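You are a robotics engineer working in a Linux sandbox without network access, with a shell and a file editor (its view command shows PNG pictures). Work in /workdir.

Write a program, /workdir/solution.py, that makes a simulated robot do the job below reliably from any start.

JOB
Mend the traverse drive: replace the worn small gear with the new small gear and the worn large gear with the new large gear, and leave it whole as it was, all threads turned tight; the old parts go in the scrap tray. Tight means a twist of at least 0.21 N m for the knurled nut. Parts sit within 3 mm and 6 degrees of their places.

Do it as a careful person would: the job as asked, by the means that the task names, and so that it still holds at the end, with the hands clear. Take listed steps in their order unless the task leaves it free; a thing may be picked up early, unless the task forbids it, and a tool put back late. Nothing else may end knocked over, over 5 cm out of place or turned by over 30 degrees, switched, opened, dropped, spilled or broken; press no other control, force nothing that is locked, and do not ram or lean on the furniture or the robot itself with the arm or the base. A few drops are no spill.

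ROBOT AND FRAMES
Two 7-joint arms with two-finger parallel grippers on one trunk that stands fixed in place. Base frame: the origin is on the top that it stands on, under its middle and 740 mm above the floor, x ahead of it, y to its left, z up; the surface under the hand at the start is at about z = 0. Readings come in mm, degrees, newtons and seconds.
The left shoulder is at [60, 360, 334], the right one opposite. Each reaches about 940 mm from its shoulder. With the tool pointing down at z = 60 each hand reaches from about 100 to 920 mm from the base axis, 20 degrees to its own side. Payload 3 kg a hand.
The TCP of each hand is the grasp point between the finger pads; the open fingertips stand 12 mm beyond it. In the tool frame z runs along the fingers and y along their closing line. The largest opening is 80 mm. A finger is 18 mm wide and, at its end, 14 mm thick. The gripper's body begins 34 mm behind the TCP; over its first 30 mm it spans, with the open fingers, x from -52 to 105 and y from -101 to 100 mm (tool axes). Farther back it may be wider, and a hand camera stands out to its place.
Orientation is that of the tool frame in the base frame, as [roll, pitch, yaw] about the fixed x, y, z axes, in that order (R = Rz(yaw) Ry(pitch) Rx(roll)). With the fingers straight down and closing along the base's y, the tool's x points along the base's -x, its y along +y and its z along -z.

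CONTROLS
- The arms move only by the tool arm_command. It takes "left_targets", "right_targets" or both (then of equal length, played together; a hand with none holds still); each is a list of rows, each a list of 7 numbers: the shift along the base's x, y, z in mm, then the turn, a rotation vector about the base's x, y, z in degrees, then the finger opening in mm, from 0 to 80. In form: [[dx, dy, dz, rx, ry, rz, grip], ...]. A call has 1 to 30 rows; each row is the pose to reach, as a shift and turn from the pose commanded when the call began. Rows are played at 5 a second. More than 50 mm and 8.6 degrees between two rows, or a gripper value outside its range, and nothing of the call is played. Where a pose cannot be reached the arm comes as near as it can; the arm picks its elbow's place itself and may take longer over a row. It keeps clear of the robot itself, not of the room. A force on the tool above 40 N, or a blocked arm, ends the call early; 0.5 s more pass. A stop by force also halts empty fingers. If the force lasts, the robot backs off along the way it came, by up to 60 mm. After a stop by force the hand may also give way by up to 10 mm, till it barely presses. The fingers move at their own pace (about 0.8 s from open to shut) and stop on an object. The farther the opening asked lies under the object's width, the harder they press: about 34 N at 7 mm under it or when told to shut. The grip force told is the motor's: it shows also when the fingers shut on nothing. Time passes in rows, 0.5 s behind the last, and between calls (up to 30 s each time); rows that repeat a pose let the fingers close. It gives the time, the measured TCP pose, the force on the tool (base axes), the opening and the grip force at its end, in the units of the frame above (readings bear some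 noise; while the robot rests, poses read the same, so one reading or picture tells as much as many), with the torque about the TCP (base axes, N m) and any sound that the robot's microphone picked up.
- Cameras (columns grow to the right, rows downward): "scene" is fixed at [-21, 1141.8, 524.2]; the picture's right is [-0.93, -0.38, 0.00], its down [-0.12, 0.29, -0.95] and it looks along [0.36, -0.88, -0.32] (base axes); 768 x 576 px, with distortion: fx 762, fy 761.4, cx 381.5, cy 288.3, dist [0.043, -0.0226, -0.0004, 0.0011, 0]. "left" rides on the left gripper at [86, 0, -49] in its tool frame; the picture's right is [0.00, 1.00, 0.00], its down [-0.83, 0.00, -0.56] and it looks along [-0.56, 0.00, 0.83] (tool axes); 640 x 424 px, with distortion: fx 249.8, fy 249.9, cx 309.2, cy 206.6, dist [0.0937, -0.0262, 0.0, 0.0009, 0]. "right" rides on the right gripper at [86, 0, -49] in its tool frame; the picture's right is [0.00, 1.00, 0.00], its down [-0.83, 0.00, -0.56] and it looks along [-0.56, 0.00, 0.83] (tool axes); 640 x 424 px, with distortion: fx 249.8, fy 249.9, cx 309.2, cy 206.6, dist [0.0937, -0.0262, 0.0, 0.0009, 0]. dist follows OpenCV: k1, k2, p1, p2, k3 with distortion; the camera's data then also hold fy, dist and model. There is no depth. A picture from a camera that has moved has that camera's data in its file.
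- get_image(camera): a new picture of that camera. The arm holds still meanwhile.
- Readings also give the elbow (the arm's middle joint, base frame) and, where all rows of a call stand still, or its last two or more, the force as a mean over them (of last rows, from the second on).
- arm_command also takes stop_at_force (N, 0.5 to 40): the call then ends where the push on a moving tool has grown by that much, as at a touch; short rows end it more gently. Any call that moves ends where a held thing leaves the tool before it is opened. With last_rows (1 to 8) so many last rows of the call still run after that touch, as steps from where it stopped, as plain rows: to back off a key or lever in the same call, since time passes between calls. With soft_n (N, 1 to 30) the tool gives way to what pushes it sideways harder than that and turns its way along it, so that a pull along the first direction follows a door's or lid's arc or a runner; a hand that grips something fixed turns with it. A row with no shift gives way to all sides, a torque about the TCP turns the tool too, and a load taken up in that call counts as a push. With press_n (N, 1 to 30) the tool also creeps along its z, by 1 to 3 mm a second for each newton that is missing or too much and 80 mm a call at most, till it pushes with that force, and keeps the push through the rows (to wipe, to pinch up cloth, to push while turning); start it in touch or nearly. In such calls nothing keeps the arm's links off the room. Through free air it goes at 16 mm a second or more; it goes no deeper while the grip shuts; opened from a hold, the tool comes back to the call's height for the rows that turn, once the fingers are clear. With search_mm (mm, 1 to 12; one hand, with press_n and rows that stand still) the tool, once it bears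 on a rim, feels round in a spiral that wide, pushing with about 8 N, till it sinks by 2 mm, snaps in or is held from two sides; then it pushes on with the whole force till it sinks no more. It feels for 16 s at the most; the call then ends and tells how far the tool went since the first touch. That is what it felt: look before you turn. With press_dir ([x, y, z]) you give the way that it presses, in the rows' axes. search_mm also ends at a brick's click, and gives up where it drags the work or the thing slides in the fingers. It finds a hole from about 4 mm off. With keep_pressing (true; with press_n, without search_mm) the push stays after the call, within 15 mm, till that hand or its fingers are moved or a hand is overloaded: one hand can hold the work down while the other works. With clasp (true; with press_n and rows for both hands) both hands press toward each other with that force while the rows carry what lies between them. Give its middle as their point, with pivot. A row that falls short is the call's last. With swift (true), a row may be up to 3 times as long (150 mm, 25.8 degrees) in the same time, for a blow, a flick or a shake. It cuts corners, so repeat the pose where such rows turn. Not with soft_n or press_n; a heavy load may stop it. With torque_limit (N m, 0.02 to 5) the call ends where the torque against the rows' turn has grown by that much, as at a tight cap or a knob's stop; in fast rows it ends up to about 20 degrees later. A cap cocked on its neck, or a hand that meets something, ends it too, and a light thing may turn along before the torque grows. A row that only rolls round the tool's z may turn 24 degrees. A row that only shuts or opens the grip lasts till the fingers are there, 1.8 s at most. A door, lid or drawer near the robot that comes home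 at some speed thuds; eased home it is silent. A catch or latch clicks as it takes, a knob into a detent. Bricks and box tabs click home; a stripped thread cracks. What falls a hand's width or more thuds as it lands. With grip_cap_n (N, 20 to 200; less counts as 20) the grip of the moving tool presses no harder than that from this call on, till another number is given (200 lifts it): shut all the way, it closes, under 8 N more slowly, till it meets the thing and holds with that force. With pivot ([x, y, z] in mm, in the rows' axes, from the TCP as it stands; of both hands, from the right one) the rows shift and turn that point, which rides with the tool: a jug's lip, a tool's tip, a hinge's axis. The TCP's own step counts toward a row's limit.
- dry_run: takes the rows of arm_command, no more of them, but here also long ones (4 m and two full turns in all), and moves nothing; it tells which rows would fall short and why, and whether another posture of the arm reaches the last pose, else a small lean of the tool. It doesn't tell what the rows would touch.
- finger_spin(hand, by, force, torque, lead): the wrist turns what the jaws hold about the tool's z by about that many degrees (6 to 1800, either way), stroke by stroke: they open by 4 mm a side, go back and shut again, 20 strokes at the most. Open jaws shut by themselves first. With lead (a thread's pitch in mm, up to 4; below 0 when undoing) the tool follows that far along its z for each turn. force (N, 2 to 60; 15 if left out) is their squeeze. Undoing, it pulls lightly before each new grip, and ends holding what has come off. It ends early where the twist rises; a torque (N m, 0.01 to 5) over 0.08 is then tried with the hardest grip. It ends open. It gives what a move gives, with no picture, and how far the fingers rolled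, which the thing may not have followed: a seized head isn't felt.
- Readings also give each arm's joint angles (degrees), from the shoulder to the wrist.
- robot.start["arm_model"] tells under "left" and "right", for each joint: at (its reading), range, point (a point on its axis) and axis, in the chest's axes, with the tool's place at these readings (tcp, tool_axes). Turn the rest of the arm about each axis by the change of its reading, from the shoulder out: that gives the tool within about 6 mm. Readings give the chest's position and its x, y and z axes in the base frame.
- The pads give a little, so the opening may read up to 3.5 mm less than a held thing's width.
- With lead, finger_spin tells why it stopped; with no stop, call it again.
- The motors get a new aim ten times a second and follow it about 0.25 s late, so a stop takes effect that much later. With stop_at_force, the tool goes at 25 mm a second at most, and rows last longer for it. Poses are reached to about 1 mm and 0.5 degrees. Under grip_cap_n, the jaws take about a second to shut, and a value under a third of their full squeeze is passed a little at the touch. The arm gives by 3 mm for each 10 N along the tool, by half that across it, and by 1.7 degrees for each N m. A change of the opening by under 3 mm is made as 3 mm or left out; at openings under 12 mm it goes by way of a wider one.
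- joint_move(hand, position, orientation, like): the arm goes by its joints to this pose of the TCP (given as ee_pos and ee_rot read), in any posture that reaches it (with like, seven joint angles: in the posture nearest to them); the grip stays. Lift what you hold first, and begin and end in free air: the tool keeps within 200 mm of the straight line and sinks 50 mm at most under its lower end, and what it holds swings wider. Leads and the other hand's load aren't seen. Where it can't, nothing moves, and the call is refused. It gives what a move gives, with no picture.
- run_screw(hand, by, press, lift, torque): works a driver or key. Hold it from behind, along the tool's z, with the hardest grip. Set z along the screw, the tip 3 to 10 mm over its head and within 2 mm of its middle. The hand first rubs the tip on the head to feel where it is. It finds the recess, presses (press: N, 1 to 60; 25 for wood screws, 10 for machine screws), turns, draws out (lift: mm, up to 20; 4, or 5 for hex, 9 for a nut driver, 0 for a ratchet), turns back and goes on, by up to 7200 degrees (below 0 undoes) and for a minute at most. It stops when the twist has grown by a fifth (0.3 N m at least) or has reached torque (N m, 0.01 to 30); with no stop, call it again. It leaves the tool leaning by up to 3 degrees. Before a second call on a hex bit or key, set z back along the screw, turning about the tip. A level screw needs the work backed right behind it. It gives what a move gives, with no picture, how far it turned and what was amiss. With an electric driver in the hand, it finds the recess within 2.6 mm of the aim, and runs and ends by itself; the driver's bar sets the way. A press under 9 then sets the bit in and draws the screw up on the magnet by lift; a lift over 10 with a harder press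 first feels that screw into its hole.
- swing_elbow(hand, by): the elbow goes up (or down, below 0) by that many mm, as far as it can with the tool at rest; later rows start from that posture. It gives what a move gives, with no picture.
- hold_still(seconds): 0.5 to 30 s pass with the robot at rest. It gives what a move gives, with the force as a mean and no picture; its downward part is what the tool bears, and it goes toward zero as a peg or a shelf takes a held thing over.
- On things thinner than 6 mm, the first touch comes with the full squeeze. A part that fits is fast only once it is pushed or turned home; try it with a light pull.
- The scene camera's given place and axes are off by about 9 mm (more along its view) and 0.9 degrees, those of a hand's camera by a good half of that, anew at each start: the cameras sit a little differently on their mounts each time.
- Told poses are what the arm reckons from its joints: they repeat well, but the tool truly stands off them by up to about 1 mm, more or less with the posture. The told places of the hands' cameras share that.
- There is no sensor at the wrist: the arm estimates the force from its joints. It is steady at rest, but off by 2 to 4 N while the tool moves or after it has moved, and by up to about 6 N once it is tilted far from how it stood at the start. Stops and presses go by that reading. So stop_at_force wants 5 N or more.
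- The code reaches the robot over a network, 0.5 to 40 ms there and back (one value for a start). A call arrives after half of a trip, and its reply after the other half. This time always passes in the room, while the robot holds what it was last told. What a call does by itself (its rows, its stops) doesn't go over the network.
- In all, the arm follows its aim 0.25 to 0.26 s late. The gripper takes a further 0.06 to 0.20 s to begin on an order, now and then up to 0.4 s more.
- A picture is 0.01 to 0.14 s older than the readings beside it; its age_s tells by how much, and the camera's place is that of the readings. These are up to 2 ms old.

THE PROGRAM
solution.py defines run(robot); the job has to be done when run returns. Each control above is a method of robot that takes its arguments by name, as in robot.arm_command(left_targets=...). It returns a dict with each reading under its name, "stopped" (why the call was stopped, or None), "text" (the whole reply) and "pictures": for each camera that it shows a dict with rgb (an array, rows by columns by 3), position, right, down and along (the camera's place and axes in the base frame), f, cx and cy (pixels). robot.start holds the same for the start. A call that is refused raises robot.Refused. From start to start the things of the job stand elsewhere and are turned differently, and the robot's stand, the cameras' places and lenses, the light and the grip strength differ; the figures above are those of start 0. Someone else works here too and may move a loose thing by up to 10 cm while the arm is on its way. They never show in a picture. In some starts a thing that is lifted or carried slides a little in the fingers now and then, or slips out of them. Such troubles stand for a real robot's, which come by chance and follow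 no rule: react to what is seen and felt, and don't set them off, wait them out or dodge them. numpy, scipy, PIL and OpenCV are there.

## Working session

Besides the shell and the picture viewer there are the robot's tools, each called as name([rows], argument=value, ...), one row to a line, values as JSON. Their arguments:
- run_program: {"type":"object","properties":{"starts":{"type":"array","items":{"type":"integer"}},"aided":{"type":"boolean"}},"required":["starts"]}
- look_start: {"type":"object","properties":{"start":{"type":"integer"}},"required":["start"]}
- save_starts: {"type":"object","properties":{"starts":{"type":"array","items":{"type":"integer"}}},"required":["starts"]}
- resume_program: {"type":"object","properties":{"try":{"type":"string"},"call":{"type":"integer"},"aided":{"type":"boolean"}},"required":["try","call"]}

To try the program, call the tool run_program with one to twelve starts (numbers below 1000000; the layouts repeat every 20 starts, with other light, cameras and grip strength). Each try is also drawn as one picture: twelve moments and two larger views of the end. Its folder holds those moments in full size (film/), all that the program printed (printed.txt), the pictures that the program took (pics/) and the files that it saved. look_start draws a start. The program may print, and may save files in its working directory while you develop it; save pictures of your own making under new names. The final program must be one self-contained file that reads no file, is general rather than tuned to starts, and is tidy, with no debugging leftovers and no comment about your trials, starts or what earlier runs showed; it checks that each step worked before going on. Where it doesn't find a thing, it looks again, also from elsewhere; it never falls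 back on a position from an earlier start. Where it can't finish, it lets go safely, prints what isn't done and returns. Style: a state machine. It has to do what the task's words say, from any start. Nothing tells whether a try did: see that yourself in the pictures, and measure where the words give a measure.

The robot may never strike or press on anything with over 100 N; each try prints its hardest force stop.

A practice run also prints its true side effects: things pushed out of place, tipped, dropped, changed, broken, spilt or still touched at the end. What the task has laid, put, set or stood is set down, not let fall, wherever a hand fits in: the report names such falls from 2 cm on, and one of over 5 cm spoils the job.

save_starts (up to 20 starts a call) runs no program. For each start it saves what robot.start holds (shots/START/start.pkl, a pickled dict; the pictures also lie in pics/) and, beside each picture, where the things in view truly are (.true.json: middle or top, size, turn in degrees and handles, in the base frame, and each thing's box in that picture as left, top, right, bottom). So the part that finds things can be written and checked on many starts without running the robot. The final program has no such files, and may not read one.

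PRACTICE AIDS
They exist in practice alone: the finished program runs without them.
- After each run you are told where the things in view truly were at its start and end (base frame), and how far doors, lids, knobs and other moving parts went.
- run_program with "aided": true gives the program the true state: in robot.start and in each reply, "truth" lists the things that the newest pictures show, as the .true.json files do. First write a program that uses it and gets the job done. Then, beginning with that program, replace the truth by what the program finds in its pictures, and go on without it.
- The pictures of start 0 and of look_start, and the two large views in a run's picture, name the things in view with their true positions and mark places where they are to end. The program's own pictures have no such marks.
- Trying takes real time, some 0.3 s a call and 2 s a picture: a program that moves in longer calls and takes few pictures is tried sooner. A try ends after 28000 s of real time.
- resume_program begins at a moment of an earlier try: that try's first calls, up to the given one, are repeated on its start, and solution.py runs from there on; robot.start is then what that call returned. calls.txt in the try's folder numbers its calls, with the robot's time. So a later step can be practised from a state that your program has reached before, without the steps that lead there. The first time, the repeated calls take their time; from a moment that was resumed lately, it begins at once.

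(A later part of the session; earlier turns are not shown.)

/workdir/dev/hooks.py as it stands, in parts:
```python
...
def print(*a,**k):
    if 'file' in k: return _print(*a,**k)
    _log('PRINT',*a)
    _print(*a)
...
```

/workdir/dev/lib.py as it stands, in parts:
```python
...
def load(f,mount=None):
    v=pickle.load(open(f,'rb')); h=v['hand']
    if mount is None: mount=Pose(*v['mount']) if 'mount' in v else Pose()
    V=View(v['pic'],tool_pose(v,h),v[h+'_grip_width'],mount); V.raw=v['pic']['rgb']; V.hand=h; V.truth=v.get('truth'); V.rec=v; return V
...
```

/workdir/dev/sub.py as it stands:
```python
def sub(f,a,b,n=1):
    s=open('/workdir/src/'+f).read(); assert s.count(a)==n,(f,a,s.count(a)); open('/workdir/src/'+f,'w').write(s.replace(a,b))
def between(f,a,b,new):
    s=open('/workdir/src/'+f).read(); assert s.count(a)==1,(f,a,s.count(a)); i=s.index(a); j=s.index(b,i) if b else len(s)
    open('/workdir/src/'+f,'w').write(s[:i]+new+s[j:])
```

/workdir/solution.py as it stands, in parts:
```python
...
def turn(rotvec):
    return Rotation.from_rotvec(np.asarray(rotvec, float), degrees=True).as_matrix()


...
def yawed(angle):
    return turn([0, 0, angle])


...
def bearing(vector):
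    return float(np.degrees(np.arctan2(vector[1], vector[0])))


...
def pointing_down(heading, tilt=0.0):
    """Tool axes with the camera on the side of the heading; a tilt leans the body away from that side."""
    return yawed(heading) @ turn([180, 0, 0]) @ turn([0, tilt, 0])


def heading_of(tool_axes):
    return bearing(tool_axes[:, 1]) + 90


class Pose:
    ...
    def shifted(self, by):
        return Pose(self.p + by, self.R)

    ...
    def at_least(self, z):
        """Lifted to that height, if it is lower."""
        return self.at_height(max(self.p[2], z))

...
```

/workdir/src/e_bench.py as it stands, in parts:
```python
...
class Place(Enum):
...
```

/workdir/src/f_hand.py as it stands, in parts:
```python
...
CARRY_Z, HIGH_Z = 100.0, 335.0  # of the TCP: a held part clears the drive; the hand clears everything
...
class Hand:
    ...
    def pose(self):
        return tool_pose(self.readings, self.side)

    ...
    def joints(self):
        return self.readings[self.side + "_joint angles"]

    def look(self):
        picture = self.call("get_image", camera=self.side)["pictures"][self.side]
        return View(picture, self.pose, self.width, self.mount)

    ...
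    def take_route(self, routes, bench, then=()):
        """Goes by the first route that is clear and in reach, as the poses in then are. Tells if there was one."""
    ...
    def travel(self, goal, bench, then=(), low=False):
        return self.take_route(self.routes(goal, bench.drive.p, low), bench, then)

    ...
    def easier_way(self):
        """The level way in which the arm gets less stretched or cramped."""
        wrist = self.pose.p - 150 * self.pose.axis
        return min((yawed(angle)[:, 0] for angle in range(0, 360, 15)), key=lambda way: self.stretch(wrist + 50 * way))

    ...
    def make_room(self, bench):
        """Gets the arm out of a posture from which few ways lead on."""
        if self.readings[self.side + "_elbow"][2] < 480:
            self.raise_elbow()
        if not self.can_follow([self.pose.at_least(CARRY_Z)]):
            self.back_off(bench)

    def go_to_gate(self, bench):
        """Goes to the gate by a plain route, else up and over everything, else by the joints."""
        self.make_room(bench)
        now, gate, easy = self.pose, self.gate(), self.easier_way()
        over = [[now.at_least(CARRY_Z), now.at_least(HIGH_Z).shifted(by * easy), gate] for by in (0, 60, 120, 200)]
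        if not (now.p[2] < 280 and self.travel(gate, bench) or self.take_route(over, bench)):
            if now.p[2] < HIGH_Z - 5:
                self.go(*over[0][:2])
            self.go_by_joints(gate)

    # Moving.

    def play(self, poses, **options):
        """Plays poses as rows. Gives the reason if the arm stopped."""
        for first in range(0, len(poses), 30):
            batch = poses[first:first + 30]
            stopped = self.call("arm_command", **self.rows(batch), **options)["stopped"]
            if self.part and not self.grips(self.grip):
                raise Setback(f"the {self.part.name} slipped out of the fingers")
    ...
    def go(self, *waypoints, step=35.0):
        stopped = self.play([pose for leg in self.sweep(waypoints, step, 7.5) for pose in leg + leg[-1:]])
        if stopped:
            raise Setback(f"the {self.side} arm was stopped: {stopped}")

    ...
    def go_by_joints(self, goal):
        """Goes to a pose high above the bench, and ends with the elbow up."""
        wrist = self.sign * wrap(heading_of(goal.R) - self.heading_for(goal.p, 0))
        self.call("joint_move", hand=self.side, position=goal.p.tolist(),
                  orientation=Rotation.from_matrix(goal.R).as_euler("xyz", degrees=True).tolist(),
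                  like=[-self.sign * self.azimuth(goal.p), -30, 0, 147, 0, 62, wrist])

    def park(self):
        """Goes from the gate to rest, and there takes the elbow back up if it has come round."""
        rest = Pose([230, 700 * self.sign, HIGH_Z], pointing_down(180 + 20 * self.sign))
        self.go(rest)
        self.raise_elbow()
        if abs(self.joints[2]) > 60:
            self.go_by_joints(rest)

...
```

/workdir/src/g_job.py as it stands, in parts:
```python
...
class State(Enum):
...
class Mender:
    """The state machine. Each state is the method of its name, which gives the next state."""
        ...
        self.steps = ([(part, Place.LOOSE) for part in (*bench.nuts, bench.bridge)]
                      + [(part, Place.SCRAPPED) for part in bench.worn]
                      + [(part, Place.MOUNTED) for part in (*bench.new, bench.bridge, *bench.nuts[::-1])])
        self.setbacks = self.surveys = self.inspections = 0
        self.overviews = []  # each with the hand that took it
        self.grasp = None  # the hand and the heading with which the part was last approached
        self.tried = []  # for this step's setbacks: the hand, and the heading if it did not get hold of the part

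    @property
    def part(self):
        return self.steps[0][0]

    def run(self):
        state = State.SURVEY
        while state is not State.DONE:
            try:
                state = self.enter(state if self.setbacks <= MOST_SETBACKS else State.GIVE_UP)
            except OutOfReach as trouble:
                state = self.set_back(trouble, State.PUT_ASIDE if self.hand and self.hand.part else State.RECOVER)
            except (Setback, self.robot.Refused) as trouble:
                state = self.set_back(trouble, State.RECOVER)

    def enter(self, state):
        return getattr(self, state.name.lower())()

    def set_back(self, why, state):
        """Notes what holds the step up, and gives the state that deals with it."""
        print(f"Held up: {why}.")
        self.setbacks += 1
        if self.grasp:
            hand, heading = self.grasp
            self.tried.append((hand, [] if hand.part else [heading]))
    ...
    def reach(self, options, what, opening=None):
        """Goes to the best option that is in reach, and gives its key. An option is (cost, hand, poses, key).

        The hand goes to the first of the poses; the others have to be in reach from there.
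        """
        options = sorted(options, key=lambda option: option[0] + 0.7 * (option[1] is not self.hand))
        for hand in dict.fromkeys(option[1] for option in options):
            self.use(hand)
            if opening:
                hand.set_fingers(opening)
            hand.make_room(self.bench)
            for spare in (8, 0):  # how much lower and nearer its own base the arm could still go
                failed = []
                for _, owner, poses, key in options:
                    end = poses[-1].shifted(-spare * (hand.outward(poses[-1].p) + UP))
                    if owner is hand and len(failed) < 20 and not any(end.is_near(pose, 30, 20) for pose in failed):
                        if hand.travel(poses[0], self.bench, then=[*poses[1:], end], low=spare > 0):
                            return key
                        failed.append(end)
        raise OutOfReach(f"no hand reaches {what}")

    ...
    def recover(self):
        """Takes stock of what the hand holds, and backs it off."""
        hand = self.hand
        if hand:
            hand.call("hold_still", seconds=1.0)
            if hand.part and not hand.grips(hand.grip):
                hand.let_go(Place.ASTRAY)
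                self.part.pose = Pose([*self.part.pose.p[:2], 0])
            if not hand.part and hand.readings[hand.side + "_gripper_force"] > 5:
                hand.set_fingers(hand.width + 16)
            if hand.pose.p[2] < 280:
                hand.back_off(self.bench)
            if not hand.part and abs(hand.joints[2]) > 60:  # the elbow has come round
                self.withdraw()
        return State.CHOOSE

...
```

```bash
cd /workdir && cat > dev/pin.py <<'E'
import sys,pickle,glob
for d in sys.argv[1:]:
    last=None; out=[]
    for f in sorted(glob.glob(f'/workdir/runs/{d}/v*.pkl')):
        r=pickle.load(open(f,'rb'))
        t=[t['yaw'] for t in r['truth'] or [] if t['name']=='brass pinion' and 'centre' in t]
        if t and t[0]!=last: out.append(f"{f[-8:-4]} {r['state']} {t[0]}"); last=t[0]
    print(d,*out,sep=' | ')
E
python3 dev/pin.py 042_start156 042_start153 042_start157; for s in 156 153; do grep -A18 "STATE SEAT new" runs/042_start$s/log.txt | grep -v "dry\|view\|fit v\|best" | cut -c1-200; done
```

```text
042_start156 | v001 SURVEY -90.0 | v031 SCRAP -75.0 | v042 CHECK_SEAT -66.0
042_start153 | v001 SURVEY -90.0 | v031 SCRAP -74.0 | v042 CHECK_SEAT -72.0
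042_start157 | v006 CALIBRATE -90.0 | v031 SCRAP -72.0 | v042 CHECK_SEAT -75.0
[723 c239] STATE SEAT new small gear
[725 c240]    swing_ r 0 {'by': 200} (459.7,116.8,54.2 h180.1 t0.2) F [-0.5, -1.3, -0.8] w 18.8 q [-113, -38, 163, 109, 18, 34, 38] right hand out of reach, approached as far as the arm can: row 1
[729 c243]    arm_co r 17  (320.4,81.6,84.9 h-75.3 t0.1) F [-0.6, -0.2, 0.8] w 18.8 q [-80, -25, 142, 133, 32, 30, -67]
[730 c245]    arm_co r 2  (321.2,81.5,84.8 h-74.8 t1.2) F [0.5, -1.1, -0.7] w 18.8 q [-81, -25, 143, 133, 33, 28, -69]
[732 c246]    arm_co r 2  (319.6,80.7,84.6 h-74.8 t0.8) F [0.3, -1.9, -1.3] w 18.8 q [-80, -25, 143, 133, 33, 29, -69]
[732 c247]    arm_co r 2  (321.0,81.3,84.6 h-75.3 t0.8) F [-1.5, -0.7, -1.7] w 18.8 q [-80, -25, 143, 133, 33, 29, -69]
[739 c248]    arm_co r 27 {'stop_at_force': 8} (320.0,82.1,41.6 h-75.3 t0.8) F [-0.5, -0.5, -1.0] w 18.0 q [-82, -32, 146, 130, 42, 26, -75] stopped in row 27 (right hand): the force on the tool chang
[740 c249]    arm_co r 2 {'stop_at_force': 8} (320.0,82.0,41.6 h-75.3 t0.8) F [-0.5, -0.3, -1.0] w 18.0 q [-82, -32, 146, 130, 42, 26, -75] stopped in row 2 (right hand): the force on the tool changed
[741 c250]    arm_co r 1  (321.0,81.7,41.7 h-75.3 t0.8) F [0.7, -0.9, -2.2] w 34.9 q [-82, -32, 146, 130, 42, 26, -75]
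[742 c251]    arm_co r 1  (320.9,81.8,41.7 h-75.3 t0.8) F [0.6, -0.8, -2.2] w 34.9 q [-82, -32, 146, 130, 42, 26, -75]
[744 c252]    arm_co r 11  (320.5,81.8,96.9 h-75.3 t0.8) F [-0.5, -1.4, -0.3] w 34.9 q [-75, -25, 137, 133, 34, 31, -69]
[744 c252] STATE CHECK_SEAT new small gear
[744 c253] STATE FIND new large gear
--
[782 c276] STATE SEAT new large gear
[788 c279]    arm_co l 19  (320.2,35.2,87.0 h74.8 t1.5) F [-0.6, -0.1, 1.7] w 18.4 q [18, 10, 29, 153, -13, 17, -45]
[789 c281]    arm_co l 2  (320.2,36.0,87.1 h75.2 t1.1) F [-0.2, 0.2, 2.0] w 18.4 q [18, 10, 29, 153, -13, 17, -44]
[790 c282]    arm_co l 2  (320.2,36.1,87.0 h75.2 t1.1) F [-0.4, 0.1, 1.7] w 18.4 q [18, 10, 29, 153, -13, 17, -44]
[791 c283]    arm_co l 2  (320.1,36.1,86.9 h74.7 t1.3) F [0.3, 0.0, 1.7] w 18.4 q [18, 10, 28, 153, -14, 16, -43]
[797 c284]    arm_co l 28 {'stop_at_force': 8} (319.9,35.8,43.0 h74.7 t1.3) F [0.7, -0.7, 1.6] w 17.8 q [27, 18, 18, 151, -27, 10, -34] stopped in row 28 (left hand): the force on the tool changed by 
[798 c285]    arm_co l 1  (319.9,35.8,42.9 h74.7 t1.3) F [0.5, -0.4, 1.5] w 34.9 q [27, 19, 18, 151, -27, 10, -34]
[798 c286]    arm_co l 1  (319.9,35.8,42.9 h74.7 t1.3) F [0.5, -0.5, 1.6] w 34.9 q [27, 18, 18, 151, -27, 10, -34]
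[801 c287]    arm_co l 11  (319.7,35.8,97.7 h74.7 t1.3) F [-0.9, 0.7, 1.8] w 34.9 q [17, 8, 31, 153, -11, 18, -46]
[801 c287] STATE CHECK_SEAT new large gear
[801 c288] STATE FIND bridge
[803 c289]    arm_co l 1  (319.7,35.8,97.7 h74.7 t1.8) F [-0.5, 0.4, 2.3] w 59.8 q [16, 8, 31, 154, -10, 18, -47]
[804 c292]    arm_co l 6  (219.6,25.2,113.9 h90.1 t10.4) F [0.7, 1.6, 2.3] w 59.8 q [27, 0, 37, 155, -8, 33, -16]
[702 c234] STATE SEAT new small gear
[704 c237]    arm_co r 7  (269.8,-19.0,86.1 h-74.8 t1.0) F [0.0, -0.9, 1.0] w 17.9 q [-36, -37, 106, 150, 68, 39, -94]
[705 c239]    arm_co r 2  (269.9,-18.8,86.9 h-75.3 t1.7) F [1.0, -0.2, 0.6] w 17.9 q [-36, -37, 106, 150, 69, 39, -94]
[706 c240]    arm_co r 2  (269.4,-19.9,86.0 h-74.8 t1.4) F [0.9, -0.1, 0.5] w 17.9 q [-36, -37, 106, 150, 69, 38, -94]
[707 c241]    arm_co r 2  (269.5,-18.7,85.9 h-75.0 t1.5) F [1.5, 0.0, 0.0] w 17.9 q [-37, -37, 106, 150, 69, 39, -94]
[713 c242]    arm_co r 27 {'stop_at_force': 8} (269.9,-18.2,42.0 h-75.0 t1.5) F [0.6, -0.3, 0.2] w 17.9 q [-46, -41, 118, 147, 79, 37, -100] stopped in row 27 (right hand): the force on the tool chang
[714 c243]    arm_co r 1  (269.9,-18.2,42.0 h-75.0 t1.5) F [0.6, 0.0, -0.3] w 35.1 q [-46, -41, 118, 147, 79, 37, -100]
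[715 c244]    arm_co r 1  (269.9,-18.2,42.0 h-75.0 t1.5) F [0.7, 0.0, -0.3] w 35.1 q [-46, -41, 118, 147, 79, 37, -100]
[718 c245]    arm_co r 11  (269.3,-18.2,96.9 h-75.0 t1.5) F [2.1, -0.2, -0.6] w 35.1 q [-34, -36, 103, 150, 67, 39, -93]
[718 c245] STATE CHECK_SEAT new small gear
[718 c246] STATE FIND new large gear
[719 c247]    arm_co r 1  (269.5,-18.2,96.8 h-75.0 t1.8) F [1.7, 0.0, 0.0] w 60.1 q [-34, -36, 103, 150, 67, 40, -93]
[722 c250]    arm_co r 10  (432.1,133.1,117.5 h-60.0 t9.9) F [-0.1, -1.5, -0.1] w 60.1 q [-69, -56, 116, 105, 48, 58, -93]
--
[744 c264] STATE SEAT new large gear
[748 c267]    arm_co r 14  (269.6,-64.8,85.5 h-30.0 t1.0) F [0.7, -0.1, 0.0] w 17.9 q [-79, -4, 137, 162, 16, 15, -107]
[750 c269]    arm_co r 2  (271.0,-65.4,85.5 h-30.0 t1.7) F [0.5, -0.6, 0.9] w 17.9 q [-80, -4, 138, 162, 19, 14, -110]
[750 c270]    arm_co r 2  (269.8,-64.9,85.2 h-30.0 t1.0) F [0.7, -0.3, 0.5] w 17.9 q [-79, -4, 137, 162, 16, 14, -108]
[751 c271]    arm_co r 2  (270.2,-63.8,86.4 h-30.0 t1.0) F [1.0, 0.2, -0.2] w 17.9 q [-79, -4, 137, 162, 16, 15, -107]
[758 c272]    arm_co r 28 {'stop_at_force': 8} (270.4,-65.0,41.5 h-30.0 t1.5) F [0.2, 0.3, 1.3] w 17.9 q [-77, -19, 144, 155, 56, 14, -138] stopped in row 28 (right hand): the force on the tool change
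[758 c273]    arm_co r 1  (270.4,-65.0,41.4 h-30.0 t1.5) F [0.2, 0.3, 1.1] w 35.1 q [-77, -19, 144, 155, 56, 14, -138]
[759 c274]    arm_co r 1  (270.4,-65.0,41.5 h-30.0 t1.5) F [0.2, 0.5, 1.1] w 35.1 q [-77, -19, 144, 155, 56, 14, -138]
[762 c275]    arm_co r 11  (270.7,-64.4,96.8 h-30.0 t1.5) F [1.0, -0.3, -0.2] w 35.1 q [-50, -3, 108, 162, 16, 17, -107]
[762 c275] STATE CHECK_SEAT new large gear
[762 c276] STATE FIND bridge
[763 c277]    arm_co r 1  (270.6,-64.3,96.8 h-30.0 t1.5) F [1.0, -0.3, -0.4] w 60.1 q [-50, -3, 108, 162, 16, 17, -107]
[767 c280]    arm_co r 16  (161.5,10.8,112.9 h240.0 t10.4) F [0.6, 0.1, 0.5] w 60.1 q [-22, -20, 101, 150, 36, 42, -12]
```

```bash
cd /workdir && cat > dev/t_j.py <<'E'
import re,glob,numpy as np,os,pickle
for d in sorted(glob.glob('/workdir/runs/0[2-4]*_start*')):
    if not os.path.exists(d+'/log.txt') or int(os.path.basename(d)[:3])<23: continue
    Q=np.array([[int(v) for v in m.split(',')] for m in re.findall(r' q \[([-\d, ]+)\]',open(d+'/log.txt').read())])
    if not len(Q): continue
    bad=(Q[:,5]<3)|(abs(Q[:,4])>95)
    if bad.any(): print(os.path.basename(d),'n',bad.sum(),'minj6',Q[:,5].min(),'max|j5|',abs(Q[:,4]).max(),'eg',Q[bad][[0,len(Q[bad])//2,-1]][:,2:6].tolist())
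E
python3 dev/t_j.py | cut -c1-170; cat > dev/t_pin2.py <<'E'
import sys,pickle,glob,os,numpy as np
rows=[]
for d in sorted(glob.glob('/workdir/runs/0[2-4]*_start*')):
    if int(os.path.basename(d)[:3])<25: continue
    a=b=None
    for f in sorted(glob.glob(d+'/v0*.pkl'))[26:60]:
        r=pickle.load(open(f,'rb'))
        t=[t['yaw'] for t in r.get('truth') or [] if t['name']=='brass pinion' and 'centre' in t]
        if t:
            if r['state']=='SCRAP' and r['part']=='worn small gear' and a is None: a=t[0]+90
            b=t[0]+90
    if a is not None: rows.append((os.path.basename(d),a,b))
print(len(rows)); print([r for r in rows if abs(r[1])>6 or abs(r[2])>14])
E
python3 dev/t_pin2.py; grep -B1 -A14 "STATE PULL_OFF worn small" runs/042_start156/log.txt runs/042_start157/log.txt -h | grep -v "dry\|view" | cut -c1-170
```

```text
023_start81 n 4 minj6 -2 max|j5| 75 eg [[22, 133, 30, -2], [22, 133, 30, -2], [22, 135, 30, 1]]
023_start84 n 20 minj6 -6 max|j5| 116 eg [[0, 167, -2, -2], [40, 112, -115, 83], [19, 136, -17, -3]]
023_start92 n 10 minj6 -15 max|j5| 76 eg [[55, 140, 54, -9], [53, 138, 49, -15], [55, 141, 52, -8]]
023_start93 n 4 minj6 4 max|j5| 97 eg [[113, 163, 97, 42], [113, 163, 97, 42], [113, 163, 97, 42]]
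023_start95 n 3 minj6 8 max|j5| 101 eg [[140, 129, 101, 26], [140, 129, 101, 26], [140, 129, 101, 26]]
023_start97 n 4 minj6 -1 max|j5| 86 eg [[0, 165, -30, -1], [0, 165, -30, -1], [0, 165, -30, -1]]
024_start100 n 3 minj6 4 max|j5| 96 eg [[35, 108, -96, 56], [35, 108, -96, 56], [35, 108, -96, 56]]
024_start102 n 21 minj6 2 max|j5| 140 eg [[41, 126, -125, 22], [0, 130, -34, 2], [40, 129, -131, 21]]
024_start88 n 23 minj6 2 max|j5| 162 eg [[-70, 156, -143, 20], [-121, 160, -158, 69], [-146, 154, -1, 2]]
024_start89 n 4 minj6 2 max|j5| 77 eg [[2, 161, -17, 2], [3, 161, -17, 2], [3, 161, -17, 2]]
024_start98 n 28 minj6 -32 max|j5| 119 eg [[-19, 158, -28, -22], [3, 111, 119, 1], [154, 147, 55, -32]]
025_start103 n 86 minj6 -12 max|j5| 64 eg [[2, 160, -13, 2], [27, 153, 9, -8], [30, 149, -15, 2]]
025_start105 n 6 minj6 -9 max|j5| 94 eg [[63, 165, -39, 2], [34, 162, -35, -9], [34, 162, -35, -9]]
025_start108 n 57 minj6 -7 max|j5| 131 eg [[136, 111, -124, 8], [-60, 161, -49, 1], [7, 160, -47, 2]]
025_start109 n 12 minj6 2 max|j5| 112 eg [[4, 158, -15, 2], [5, 83, -110, 32], [8, 47, -110, 3]]
025_start111 n 17 minj6 -25 max|j5| 135 eg [[-7, 144, -132, 37], [-6, 145, -132, 36], [-20, 147, -16, -21]]
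025_start113 n 18 minj6 3 max|j5| 114 eg [[16, 143, -103, 11], [21, 143, -114, 7], [49, 132, -99, 32]]
025_start114 n 3 minj6 2 max|j5| 67 eg [[6, 160, -44, 2], [6, 160, -44, 2], [6, 160, -44, 2]]
026_start120 n 4 minj6 2 max|j5| 71 eg [[6, 163, -28, 2], [6, 163, -29, 2], [6, 163, -29, 2]]
026_start128 n 3 minj6 5 max|j5| 103 eg [[107, 164, 103, 73], [107, 164, 103, 73], [107, 164, 103, 73]]
026_start129 n 14 minj6 1 max|j5| 132 eg [[33, 141, -126, 45], [30, 138, -131, 51], [4, 161, -11, 1]]
027_start124 n 3 minj6 -2 max|j5| 72 eg [[-1, 167, -10, -2], [-1, 167, -10, -2], [-1, 167, -10, -2]]
027_start127 n 8 minj6 -2 max|j5| 69 eg [[-22, 120, 48, 0], [-16, 113, 51, -2], [-20, 118, 51, -1]]
027_start133 n 4 minj6 2 max|j5| 95 eg [[10, 163, -50, 2], [10, 163, -50, 2], [10, 163, -50, 2]]
027_start148 n 10 minj6 1 max|j5| 104 eg [[0, 161, -11, 1], [107, 164, 104, 75], [8, 165, -25, 2]]
035_start143 n 4 minj6 1 max|j5| 65 eg [[-10, 138, -47, 1], [-10, 138, -47, 1], [-10, 138, -47, 1]]
035_start163 n 4 minj6 0 max|j5| 72 eg [[-31, 148, -69, 0], [-32, 148, -68, 0], [-32, 148, -68, 0]]
035_start168 n 4 minj6 4 max|j5| 104 eg [[97, 167, 96, 79], [107, 164, 104, 77], [107, 164, 104, 77]]
035_start183 n 10 minj6 -8 max|j5| 120 eg [[-131, 129, -96, -2], [-132, 123, -109, 1], [-101, 147, -111, 115]]
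036_start125 n 10 minj6 3 max|j5| 114 eg [[-5, 151, -106, 31], [-6, 147, -114, 33], [-7, 151, -108, 31]]
036_start137 n 4 minj6 4 max|j5| 97 eg [[113, 162, 97, 43], [113, 162, 97, 43], [113, 162, 97, 43]]
036_start138 n 11 minj6 -32 max|j5| 77 eg [[140, 147, 34, -32], [137, 144, 21, -32], [140, 147, 31, -32]]
036_start144 n 3 minj6 -2 max|j5| 70 eg [[-3, 167, -23, -2], [-5, 167, -23, -2], [-4, 167, -23, -2]]
042_start12 n 10 minj6 -12 max|j5| 63 eg [[57, 141, 49, -12], [39, 137, 49, -7], [35, 140, 49, 0]]
042_start145 n 171 minj6 -33 max|j5| 165 eg [[4, 129, -148, -24], [-28, 120, -149, -31], [-59, 132, -164, -32]]
042_start153 n 4 minj6 2 max|j5| 93 eg [[7, 164, -43, 2], [7, 164, -42, 2], [7, 164, -42, 2]]
042_start4 n 3 minj6 -2 max|j5| 71 eg [[-3, 166, -32, -1], [-5, 166, -33, -2], [-5, 166, -33, -2]]
70
[('025_start103', -7.0, -7.0), ('025_start104', 12.0, 12.0), ('025_start106', -9.0, -9.0), ('026_start115', 0.0, -32.0), ('026_start116', 0.0, 16.0), ('026_start118', -1.0, 15.0), ('026_start121', 0.0, -26.0), ('026_start122', 0.0, -23.0), ('026_start128', 0.0, -20.0), ('026_start130', 0.0, -35.0), ('027_start125', 0.0, -23.0), ('027_start131', 0.0, 17.0), ('027_start132', 0.0, 17.0), ('027_start134', -13.0, -9.0), ('027_start150', 0.0, -35.0), ('035_start146', 17.0, 17.0), ('035_start152', 0.0, 17.0), ('035_start168', 0.0, 17.0), ('035_start169', 0.0, -26.0), ('035_start171', 0.0, 16.0), ('035_start190', 0.0, -35.0), ('036_start142', 7.0, 7.0), ('042_start153', 16.0, 18.0), ('042_start156', 15.0, 24.0), ('042_start157', 18.0, 15.0)]
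[626 c176]   part (219.8,39.9,0.0 h0.1 t0.0)
[626 c176] STATE PULL_OFF worn small gear
[630 c179]    arm_co r 16  (319.9,81.7,87.2 h-74.8 t0.4) F [-0.3, -0.7, -0.6] w 35.7 q [-59, -38, 122, 130, 53, 40, -81]
[630 c180]   fit v30 12 (320.1,69.9,0.0 h-0.0 t0.0) -> (319.3,71.3,0.0 h0.0 t0.0) d [-0.86, 1.36, 0.0] r [0.0, 0.0, 0.1] s 0.79
[631 c181]    arm_co r 2  (319.1,83.0,87.5 h-74.8 t0.1) F [-0.7, -1.3, -0.6] w 35.7 q [-59, -38, 122, 130, 53, 40, -81]
[632 c182]    arm_co r 2  (319.2,83.0,87.5 h-74.8 t0.1) F [-0.6, -1.5, -0.7] w 35.7 q [-59, -38, 122, 130, 53, 40, -81]
[633 c183]    arm_co r 2  (319.4,82.7,86.5 h-75.3 t0.1) F [-1.1, -2.0, -1.1] w 35.7 q [-59, -38, 122, 130, 54, 40, -81]
[637 c184]    arm_co r 18 {'stop_at_force': 8} (319.7,83.7,42.1 h-75.3 t0.3) F [-0.1, -1.3, -0.2] w 35.7 q [-64, -43, 129, 128, 60, 38, -85]
[638 c185]    arm_co r 1  (319.7,83.8,42.2 h-75.3 t0.3) F [-0.5, -2.0, 0.0] w 18.4 q [-64, -43, 129, 128, 60, 38, -85]
[639 c186]    arm_co r 2  (319.7,83.8,42.2 h-75.3 t0.3) F [-0.8, -2.0, -0.3] w 18.4 q [-64, -43, 129, 128, 60, 38, -85]
[641 c187]    arm_co r 9  (319.6,83.1,87.9 h-75.2 t0.3) F [0.8, -1.6, -1.2] w 18.1 q [-59, -38, 122, 130, 53, 41, -81]
[641 c187] STATE SCRAP worn small gear
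[641 c188]   best v31 (0.7,-0.1,24.2 h-75.3 t0.3) d [-0.15, 0.19, -1.01] r [-0.0, 1.0, 0.0] s 0.87
[647 c191]    arm_co r 16  (409.1,-237.8,62.6 h-60.0 t1.1) F [-0.5, -1.3, -1.2] w 18.1 q [-93, -20, 124, 155, 55, 21, -140]
--
[600 c181]   part (439.6,-79.7,0.0 h-0.0 t0.0)
[600 c181] STATE PULL_OFF worn small gear
[606 c184]    arm_co l 27  (409.4,399.4,335.3 h180.2 t0.4) F [0.4, -0.2, 0.9] w 35.7 q [-24, -37, 16, 151, 10, 64, -15]
[609 c185]    arm_co l 12  (229.9,700.6,334.3 h200.0 t0.2) F [0.2, -0.9, 1.2] w 35.7 q [-49, -30, -12, 147, -7, 62, -37]
[610 c186]    swing_ l 0 {'by': 200} (230.1,700.3,334.4 h199.9 t0.1) F [0.2, -0.9, 1.1] w 35.7 q [-49, -30, -12, 147, -7, 62, -37] left hand out of reach, approached as f
[613 c187]    arm_co r 11  (410.0,-399.4,334.8 h179.8 t0.1) F [0.2, -2.7, 1.1] w 45.2 q [-53, -48, 41, 150, 31, 72, -33]
[614 c188]    arm_co r 1  (409.9,-399.5,334.7 h179.8 t0.1) F [0.2, -2.7, 0.8] w 35.1 q [-53, -48, 41, 150, 31, 72, -33]
[618 c190]    arm_co r 18  (269.9,-68.5,86.9 h-75.0 t0.1) F [0.2, -2.4, 2.3] w 35.1 q [-40, -18, 106, 159, 49, 22, -85]
[618 c191]   fit v30 12 (270.3,-79.7,0.0 h-0.1 t0.0) -> (270.1,-79.7,0.0 h-0.1 t0.0) d [-0.21, -0.03, 0.0] r [0.0, 0.0, -0.0] s 0.78
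[619 c192]    arm_co r 2  (270.4,-67.5,86.8 h-75.0 t0.1) F [-0.2, -2.0, 2.6] w 35.1 q [-41, -18, 106, 159, 49, 22, -85]
[620 c193]    arm_co r 2  (270.0,-68.5,87.7 h-75.0 t0.1) F [-0.1, -1.4, 2.1] w 35.1 q [-40, -18, 106, 159, 49, 22, -85]
[621 c194]    arm_co r 2  (270.1,-68.6,86.4 h-75.0 t0.4) F [0.2, -1.9, 2.6] w 35.1 q [-41, -17, 107, 159, 49, 22, -86]
[625 c195]    arm_co r 18 {'stop_at_force': 8} (270.7,-67.6,42.0 h-75.0 t0.2) F [-0.3, -2.0, -0.4] w 35.1 q [-60, -25, 129, 154, 67, 20, -99]
[626 c196]    arm_co r 1  (270.2,-67.4,42.2 h-74.8 t0.3) F [-0.2, -2.1, -0.6] w 18.0 q [-60, -25, 130, 154, 68, 20, -99]
[627 c197]    arm_co r 2  (270.2,-67.4,42.2 h-74.9 t0.3) F [-0.2, -2.2, -0.4] w 18.0 q [-60, -25, 130, 154, 68, 20, -99]
```

```bash
cd /workdir && python3 - <<'E'
exec(open('/workdir/dev/sub.py').read())
sub('f_hand.py','''    def look(self):
        picture =''','''    @property
    def elbow(self):
        return np.array(self.readings[self.side + "_elbow"], float)

    @property
    def is_folded(self):
        """The wrist has passed its straight posture and bends backward, which it cannot do far."""
        return self.joints[5] < 0 and abs(self.joints[4]) > 75

    @property
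    def is_contorted(self):
        """The elbow or the wrist has come round."""
        return abs(self.joints[2]) > 60 or abs(self.joints[4]) > 75

    def look(self):
        picture =''')
sub('f_hand.py','if self.readings[self.side + "_elbow"][2] < 480:','if self.elbow[2] < 480:')
between('f_hand.py','    def go_to_gate(self, bench):','    # Moving.','''    def climbs(self):
        """Ways up above everything; those that lean the tool toward the elbow keep the wrist nearly straight."""
        now, easy = self.pose, self.easier_way()
        pivot, plumb = yawed(bearing(self.elbow - now.p))[:, 1], pointing_down(heading_of(now.R))
        for by, lean in itertools.product((0, 100), (0, 30, 50)):
            yield [Pose(now.at_least(CARRY_Z).p, turn(lean / 2 * pivot) @ plumb),
                   Pose(now.at_least(HIGH_Z).p + by * easy, turn(lean * pivot) @ plumb)]

    def go_to_gate(self, bench):
        """Goes to the gate by a plain route, else up and over everything, else by the joints."""
        if not self.is_folded:
            self.make_room(bench)
            now, gate, easy = self.pose, self.gate(), self.easier_way()
            over = ([now.at_least(CARRY_Z), now.at_least(HIGH_Z).shifted(by * easy), gate] for by in (0, 60, 120, 200))
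            if now.p[2] < 280 and self.travel(gate, bench) or self.take_route(over, bench):
                return
        if self.pose.p[2] < HIGH_Z - 5 and not self.take_route(self.climbs(), bench):
            self.go(self.pose.at_least(CARRY_Z), self.pose.at_least(HIGH_Z))
        self.go_by_joints(self.gate())

''')
sub('f_hand.py','''        """Goes from the gate to rest, and there takes the elbow back up if it has come round."""''','''        """Goes from the gate to rest, and there takes up its plain posture again."""''')
sub('f_hand.py','''        if abs(self.joints[2]) > 60:
            self.go_by_joints(rest)''','''        if self.is_contorted:
            self.go_by_joints(rest)''')
sub('g_job.py','''            if not hand.part and abs(hand.joints[2]) > 60:  # the elbow has come round
''','''            if hand.is_contorted and not hand.part:
''')
sub('g_job.py','''            hand.make_room(self.bench)
            for spare''','''            if hand.is_folded and not hand.part:
                hand.go_to_gate(self.bench)
            hand.make_room(self.bench)
            for spare''')
E
ls dev; cat build.sh; diff runs/034_start143/solution.py runs/035_start143/solution.py | head -70; grep -n "  bench" runs/042_start145/log.txt | tail -1 | cut -c1-400; sed -n '388,390p;464,466p' runs/042_start145/calls.txt | cut -c1-120
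```

```text
base.py
bencherr.py
bundle.py
cases.py
e1.py
e10.py
e2.py
e3.py
e4.py
e4b.py
e5.py
e6.py
e7.py
e8.py
e9.py
g.pkl
geo.py
held.py
hooks.py
hull.py
lib.py
mont.py
nutyaw.py
pin.py
q.sh
reachmap.py
sil.py
su.pkl
su_cases.py
sub.py
sum.sh
t1.py
t10.py
t11.py
t12.py
t137.py
t137b.py
t2.py
t3.py
t4.py
t5.py
t6.py
t7.py
t8.py
t9.py
t_bridge.py
t_bright.py
t_cams.py
t_cols.py
t_cover.py
t_far.py
t_j.py
t_loc.py
t_loc2.py
t_pin2.py
t_su.py
t_white.py
tv.py
x_droplab.py
x_drops.py
x_hull.py
x_reach.py
x_slips.py
x_stretch.py
#!/bin/sh
cd /workdir
if [ "$1" = final ]; then cat src/*.py > solution.py; else cat src/*.py dev/hooks.py $1 > solution.py; fi
python -m py_compile solution.py && wc -l solution.py
1962,1976d1961
< 
< def run(robot):
<     m=Mender(robot); b=m.bench
<     P=lambda x,y,h,z=0: Pose([x,y,z],yawed(h))
<     b.drive,b.tray,b.board,b.leaflet=P(220,20,0),P(271,-320,0),P(383,284,36.7),P(394,-85.5,3)
<     for part,pose in zip(b.parts,(P(320,-120,0),P(320,120,0),P(540,260,-60),P(310,-288,0,4),P(322,-351,0,4),None,P(520,341,0))):
<         part.place,part.pose=(Place.LOOSE,pose) if pose else (Place.MOUNTED,None)
<     hand=m.hand=m.hands[1]; hand.opening=35.0
<     if hand.width<25:
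<         hand.opening=12.0; part=b.new[1]; hand.part,hand.grip,part.place=part,part.kind.grip,Place.HELD
<         hand.grasped=hand.hold=hand.pose.inv()*Pose(hand.pose.p-[0,0,25.6])
<         hand.make_room(b); _log('TEST room',_P(hand.pose))
<         _log('TEST',hand.travel(Pose([320,-40,60],pointing_down(240,15)),b,low=True))
<     else:
<         m.withdraw(); _log('TEST withdrawn')
74:[86 c56]   bench (219.9,19.9,0.0 h-0.1 t0.0) (270.9,-321.3,0.0 h0.0 t0.0) (253.0,332.9,0.0 h167.8 t0.0) (412.0,21.7,0.0 h8.3 t0.0) (262.0,171.6,0.8 h0.0 t1.0) (273.3,283.1,17.0 h-0.0 t0.7) [([-1.1, 1.2, -10.9], '(219.9,19.9,0.0 h-0.1 t0.0)'), ([1.3, 2.3, -2.8], '(220.6,20.2,0.0 h0.0 t0.0)')]
388 994.1 s arm_command
389 994.1 s get_image
390 995.4 s arm_command
464 1046.5 s arm_command
465 1046.5 s get_image
466 1047.8 s arm_command
```

```bash
cd /workdir && python3 - <<'E'
import pickle,numpy as np
M={}
for n in range(14,72):
    v=pickle.load(open(f'runs/042_start145/v{n:03d}.pkl','rb')); M[v['hand']]=(v['mount'][0].tolist(),v['mount'][1].tolist())
open('dev/x_fold.py','w').write(f'''
def run(robot):
    m=Mender(robot); b=m.bench; M={M!r}
    P=lambda x,y,h,z=0: Pose([x,y,z],yawed(h))
    b.drive,b.tray,b.board,b.leaflet=P(219.9,19.9,0),P(270.9,-321.3,0),P(253,333,167.8),P(412,21.7,8.3)
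    for h,d in zip(m.hands,(P(219.9,19.9,-0.1),P(220.6,20.2,0))): h.mount=Pose(M[h.side][0],np.array(M[h.side][1])); h.drive=d
    for part,pose in zip(b.parts,(P(412,-105,0),P(320,-40,0),None,P(310,-290,0,4),P(323,-337,0,4),None,None)):
        part.place,part.pose=(Place.LOOSE,pose) if pose else (Place.MOUNTED,None)
    for g in b.worn: g.place=Place.SCRAPPED
    m.steps=m.steps[-2:]; m.hand=m.hands[1]; m.hand.opening=45.0; m.surveys=1
    m.survey0=m.survey; first=[1]
    def survey():
        if first: first.pop(); return State.CHOOSE
        return m.survey0()
    m.survey=survey
    m.run()
''')
E
./build.sh dev/x_fold.py
```

```text
2017 solution.py
```

resume_program(try="042_start145", call=465, aided=true)

```text
start 145: the program ran to its end; ended at 1323 s after 104 calls; force stops 0; side effects: none; picture: runs/043_start145/film.png
truly, at the start (base frame, mm): small gear middle [261.0, 174.0, 12.0], turned -137.0 degrees; large gear middle [272.0, 287.0, 24.0], turned 81.0 degrees; shaft bridge middle [220.0, 20.0, 57.0], turned -90.0 degrees; knurled nut middle [220.0, 114.0, 59.0], turned -90.0 degrees; knurled nut middle [220.0, -74.0, 59.0], turned -90.0 degrees; worn small gear middle [220.0, 32.0, 30.0], turned -90.0 degrees; worn large gear middle [220.0, -15.0, 30.0], turned -90.0 degrees; scrap tray top [270.0, -320.0, 4.0], turned -90.0 degrees; leaflet middle [504.0, 36.0, 133.0], turned -82.0 degrees; spares board middle [252.0, 334.0, 12.0], turned -102.0 degrees
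truly, at the end (base frame, mm): brass pinion middle [220.0, 66.0, 30.0], turned -92.0 degrees; small gear middle [220.0, 32.0, 30.0], turned -123.0 degrees; large gear middle [220.0, -14.0, 30.0], turned 6.0 degrees; shaft bridge middle [221.0, 20.0, 57.0], turned -90.0 degrees; knurled nut middle [412.0, -105.0, 8.0], turned -82.0 degrees; knurled nut middle [220.0, 114.0, 60.0], turned -23.0 degrees; worn small gear middle [310.0, -290.0, 16.0], turned -74.0 degrees; worn large gear middle [323.0, -337.0, 16.0], turned -2.0 degrees; scrap tray top [270.0, -320.0, 4.0], turned -90.0 degrees
Held up: the nut at the far end is held awkwardly and has to be taken anew.
Held up: no hand reaches a place for the nut at the far end.
Held up: no hand reaches a place for the nut at the far end.
Held up: no hand reaches a place for the nut at the far end.
Held up: no hand reaches a place for the nut at the far end.
Held up: no hand reaches a place for the nut at the far end.
Held up: no hand reaches a place for the nut at the far end.
Held up: no hand reaches a place for the nut at the far end.
Held up: no hand reaches a place for the nut at the far end.
Held up: no hand reaches a place for the nut at the far end.
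Held up: no hand reaches a place for the nut at the far end.
Held up: no hand reaches a place for the nut at the far end.
Held up: no hand reaches a place for the nut at the far end.
Held up: no hand reaches a place for the nut at the far end.
Held up: no hand reaches a place for the nut at the far end.
Not done: the nut at the far end is not fitted.
```

```bash
cd /workdir && head -40 runs/043_start145/log.txt | cut -c1-170; grep -A8 "STATE PUT_ASIDE" runs/043_start145/log.txt | head -12 | cut -c1-170; grep -B12 -m1 "held awk" runs/043_start145/log.txt | cut -c1-170
```

```text
[0 c0] STATE SURVEY nut at the pinion's end
[0 c0]   bench (219.9,19.9,0.0 h0.0 t0.0) (270.9,-321.3,0.0 h0.0 t0.0) (253.0,333.0,0.0 h167.8 t0.0) (412.0,21.7,0.0 h8.3 t0.0) None None [([-1.1, 1.2, -10.9], '(219.9,19
[0 c0] STATE FIND nut at the pinion's end
[1049 c1]    arm_co r 1  (320.0,-40.1,61.2 h-30.1 t0.8) F [0.3, 0.8, -1.1] w 59.8 q [73, 34, -29, 120, -150, -32, 53]
[1049 c2]   dry short right hand would fall short: row 1, 2, 3 (row 1: joint 5, 6 at its end (1 is at the shoulder); short by 12.0 mm and 1.0 degrees; another posture of 
[1049 c3]   dry short right hand would fall short: row 3 (row 3: joint 1, 6 at its end (1 is at the shoulder); short by 40.0 mm and 2.0 degrees; another posture of the ar
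[1052 c5]    arm_co r 13  (320.4,-40.3,335.1 h-18.9 t50.0) F [0.5, 0.3, -2.3] w 59.8 q [90, -48, -41, 164, -95, 38, -29]
[1056 c6]    joint_ r 0 {'position': [410.0, -400.0, 335.0], 'orientation': [180.0, 0.0, 180.0], 'like': [-6.519801751656986, -30, 0, 147, 0, 62, -6.519801751656985]} (40
[1061 c8]    arm_co r 22  (317.4,-37.8,107.0 h-30.0 t10.1) F [0.4, -1.4, -0.4] w 59.8 q [34, 5, 16, 153, -30, 23, -71]
[1061 c9]   view 1
[1061 c9]   sight v1 [('(412.6,-105.4,10.7 h1.4 t9.8)', 0.67), ('(320.0,-39.9,-0.5 h0.0 t0.9)', 0.98)]
[1061 c9]   part (320.0,-39.9,-0.5 h0.0 t0.9)
[1061 c9] STATE PICK_UP nut at the pinion's end
[1067 c10]    arm_co r 1  (317.5,-38.2,107.1 h-30.1 t10.1) F [0.4, -1.4, -0.3] w 45.0 q [34, 5, 16, 153, -30, 23, -71]
[1069 c12]    arm_co r 6  (319.9,-39.4,59.5 h-29.9 t0.7) F [-0.5, 0.2, 0.4] w 45.0 q [31, 14, 15, 152, -17, 15, -86]
[1069 c13]   view 2
[1069 c13]   fit v2 4 (320.0,-39.9,-0.5 h0.0 t0.0) -> (320.0,-39.7,-0.0 h0.0 t0.0) d [0.05, 0.22, 0.44] r [0.0, 0.0, 0.0] s 0.93
[1070 c14]    arm_co r 2  (319.8,-39.5,59.3 h-29.9 t0.1) F [-0.6, 0.0, -0.1] w 45.0 q [31, 14, 15, 152, -17, 14, -86]
[1070 c15]    arm_co r 2  (319.8,-39.5,59.3 h-29.9 t0.1) F [-0.6, 0.1, -0.2] w 45.0 q [31, 14, 15, 152, -16, 14, -86]
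[1072 c16]    arm_co r 2  (320.7,-40.0,59.3 h-29.9 t0.1) F [-0.7, 0.2, -0.2] w 45.0 q [31, 14, 15, 152, -16, 14, -86]
[1076 c17]    arm_co r 18 {'stop_at_force': 8} (319.6,-39.6,15.7 h-30.3 t0.1) F [-1.5, 0.4, 0.0] w 45.0 q [37, 23, 8, 149, -23, 7, -81]
[1077 c18]    arm_co r 1  (319.7,-39.6,15.6 h-30.3 t0.2) F [-1.6, 0.1, 0.2] w 29.0 q [37, 23, 8, 149, -23, 7, -81]
[1078 c19]    arm_co r 2  (319.7,-39.6,15.6 h-30.3 t0.2) F [-1.5, 0.3, 0.3] w 29.0 q [37, 23, 8, 149, -23, 7, -81]
[1080 c20]    arm_co r 7  (319.4,-39.7,46.1 h-30.3 t0.2) F [-0.7, 0.1, -1.5] w 29.0 q [32, 17, 13, 151, -19, 11, -84]
[1080 c21]   view 3
[1080 c21]   best v3 (0.3,0.1,15.6 h-30.3 t0.2) d [-0.12, 0.17, 0.16] r [0.0, -0.3, 0.0] s 0.78
[1080 c21] STATE START_NUT nut at the pinion's end
[1084 c24]    arm_co r 12  (220.5,114.2,91.3 h6.3 t0.4) F [-0.2, 0.2, 0.4] w 29.0 q [38, 20, 29, 136, -23, 27, -98]
[1084 c25]   view 4
[1084 c25]   best v4 (0.3,0.1,15.6 h-30.3 t0.2) d [-0.31, 0.14, 0.13] r [-0.0, -0.2, 0.0] s 0.69
[1084 c25]   fit v4 19 (220.6,20.2,0.0 h0.0 t0.0) -> (220.5,20.3,0.0 h0.0 t0.0) d [-0.06, 0.1, 0.0] r [0.0, 0.0, 0.0] s 0.71
[1085 c26]    arm_co r 2  (220.5,114.2,91.2 h6.3 t0.4) F [-0.4, -0.1, 0.5] w 29.0 q [38, 20, 29, 136, -23, 27, -98]
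[1086 c27]    arm_co r 2  (220.6,114.3,92.2 h6.3 t0.4) F [-0.2, 0.2, 0.7] w 29.0 q [38, 20, 30, 136, -22, 27, -99]
[1087 c28]    arm_co r 2  (220.7,115.3,92.0 h6.3 t0.4) F [-0.6, -0.3, 0.7] w 29.0 q [38, 20, 29, 136, -22, 27, -98]
[1090 c29]    arm_co r 13 {'stop_at_force': 6} (220.1,114.3,75.0 h6.3 t0.3) F [0.8, 0.6, 1.6] w 29.0 q [40, 23, 27, 135, -25, 25, -96] stopped in row 12 (right hand): the
[1091 c30]    arm_co r 3 {'stop_at_force': 6} (220.1,114.3,75.0 h6.3 t0.3) F [1.0, 0.5, 1.7] w 29.0 q [40, 23, 27, 135, -25, 25, -96] stopped in row 3 (right hand): the f
[1091 c31]   view 5
[1091 c31]   best v5 (0.3,0.1,15.6 h-30.3 t0.2) d [-0.3, 0.14, 0.29] r [0.0, -0.1, 0.0] s 0.69
[1091 c32]   view 6
[1091 c32]   best v6 (0.3,0.1,15.6 h-30.3 t0.2) d [-0.28, 0.14, 0.28] r [-0.0, -0.2, 0.0] s 0.68
[1292 c74] STATE PUT_ASIDE nut at the far end
[1292 c75]   view 13
[1292 c75]   best v13 (-1.5,-0.0,22.7 h194.3 t14.8) d [-0.01, 0.19, -0.19] r [-0.0, -0.2, 0.0] s 0.90
[1292 c75] PRINT Held up: no hand reaches a place for the nut at the far end.
[1292 c75] STATE PUT_ASIDE nut at the far end
[1292 c76]   view 14
[1292 c76]   best v14 (-1.5,-0.0,22.7 h194.3 t14.8) d [-0.01, 0.18, -0.2] r [-0.0, -0.3, 0.0] s 0.89
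[1292 c76] PRINT Held up: no hand reaches a place for the nut at the far end.
[1292 c76] STATE PUT_ASIDE nut at the far end
[1292 c77]   view 15
[1292 c77]   best v15 (-1.5,-0.0,22.7 h194.3 t14.8) d [0.02, 0.17, -0.1] r [-0.0, -0.3, 0.0] s 0.90
[1292 c77] PRINT Held up: no hand reaches a place for the nut at the far end.
[1280 c65]    arm_co r 7  (404.9,-104.7,69.0 h195.3 t15.3) F [-0.2, -0.1, 0.0] w 45.3 q [51, 16, -22, 151, -60, 0, 75]
[1280 c66]   view 11
[1280 c66]   fit v11 4 (412.7,-105.7,2.9 h0.0 t0.0) -> (411.8,-104.9,0.5 h0.0 t0.0) d [-0.83, 0.79, -2.39] r [0.0, 0.0, 0.0] s 0.98
[1281 c67]    arm_co r 2  (404.8,-106.7,69.0 h194.8 t14.7) F [0.3, 0.4, -0.9] w 45.3 q [48, 16, -20, 151, -58, -1, 73]
[1282 c68]    arm_co r 2  (404.8,-106.7,69.0 h194.8 t15.4) F [0.6, 0.2, 0.0] w 45.3 q [52, 16, -24, 151, -61, -3, 76]
[1283 c69]    arm_co r 2  (404.8,-106.9,68.6 h195.3 t14.8) F [0.7, 0.2, 0.5] w 45.3 q [49, 16, -21, 151, -59, -2, 73]
[1287 c70]    arm_co r 19 {'stop_at_force': 8} (404.9,-107.2,21.6 h194.8 t14.8) F [-0.1, 0.2, -0.6] w 45.3 q [66, 30, -37, 147, -59, -15, 80]
[1289 c71]    arm_co r 1  (404.9,-107.1,21.6 h194.8 t14.8) F [0.1, 0.3, -0.5] w 28.6 q [66, 30, -37, 147, -59, -15, 80]
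[1290 c72]    arm_co r 2  (404.9,-107.1,21.6 h194.8 t14.8) F [0.1, 0.2, -0.5] w 28.6 q [66, 30, -37, 147, -59, -15, 80]
[1292 c73]    arm_co r 7  (405.2,-106.8,51.9 h194.8 t14.8) F [0.1, 0.3, -0.6] w 28.6 q [56, 21, -28, 150, -62, -6, 78]
[1292 c74]   view 12
[1292 c74]   best v12 (-1.5,-0.0,22.7 h194.3 t14.8) d [-0.02, 0.07, -0.15] r [-0.0, -0.3, 0.0] s 0.90
[1292 c74] PRINT Held up: the nut at the far end is held awkwardly and has to be taken anew.
```

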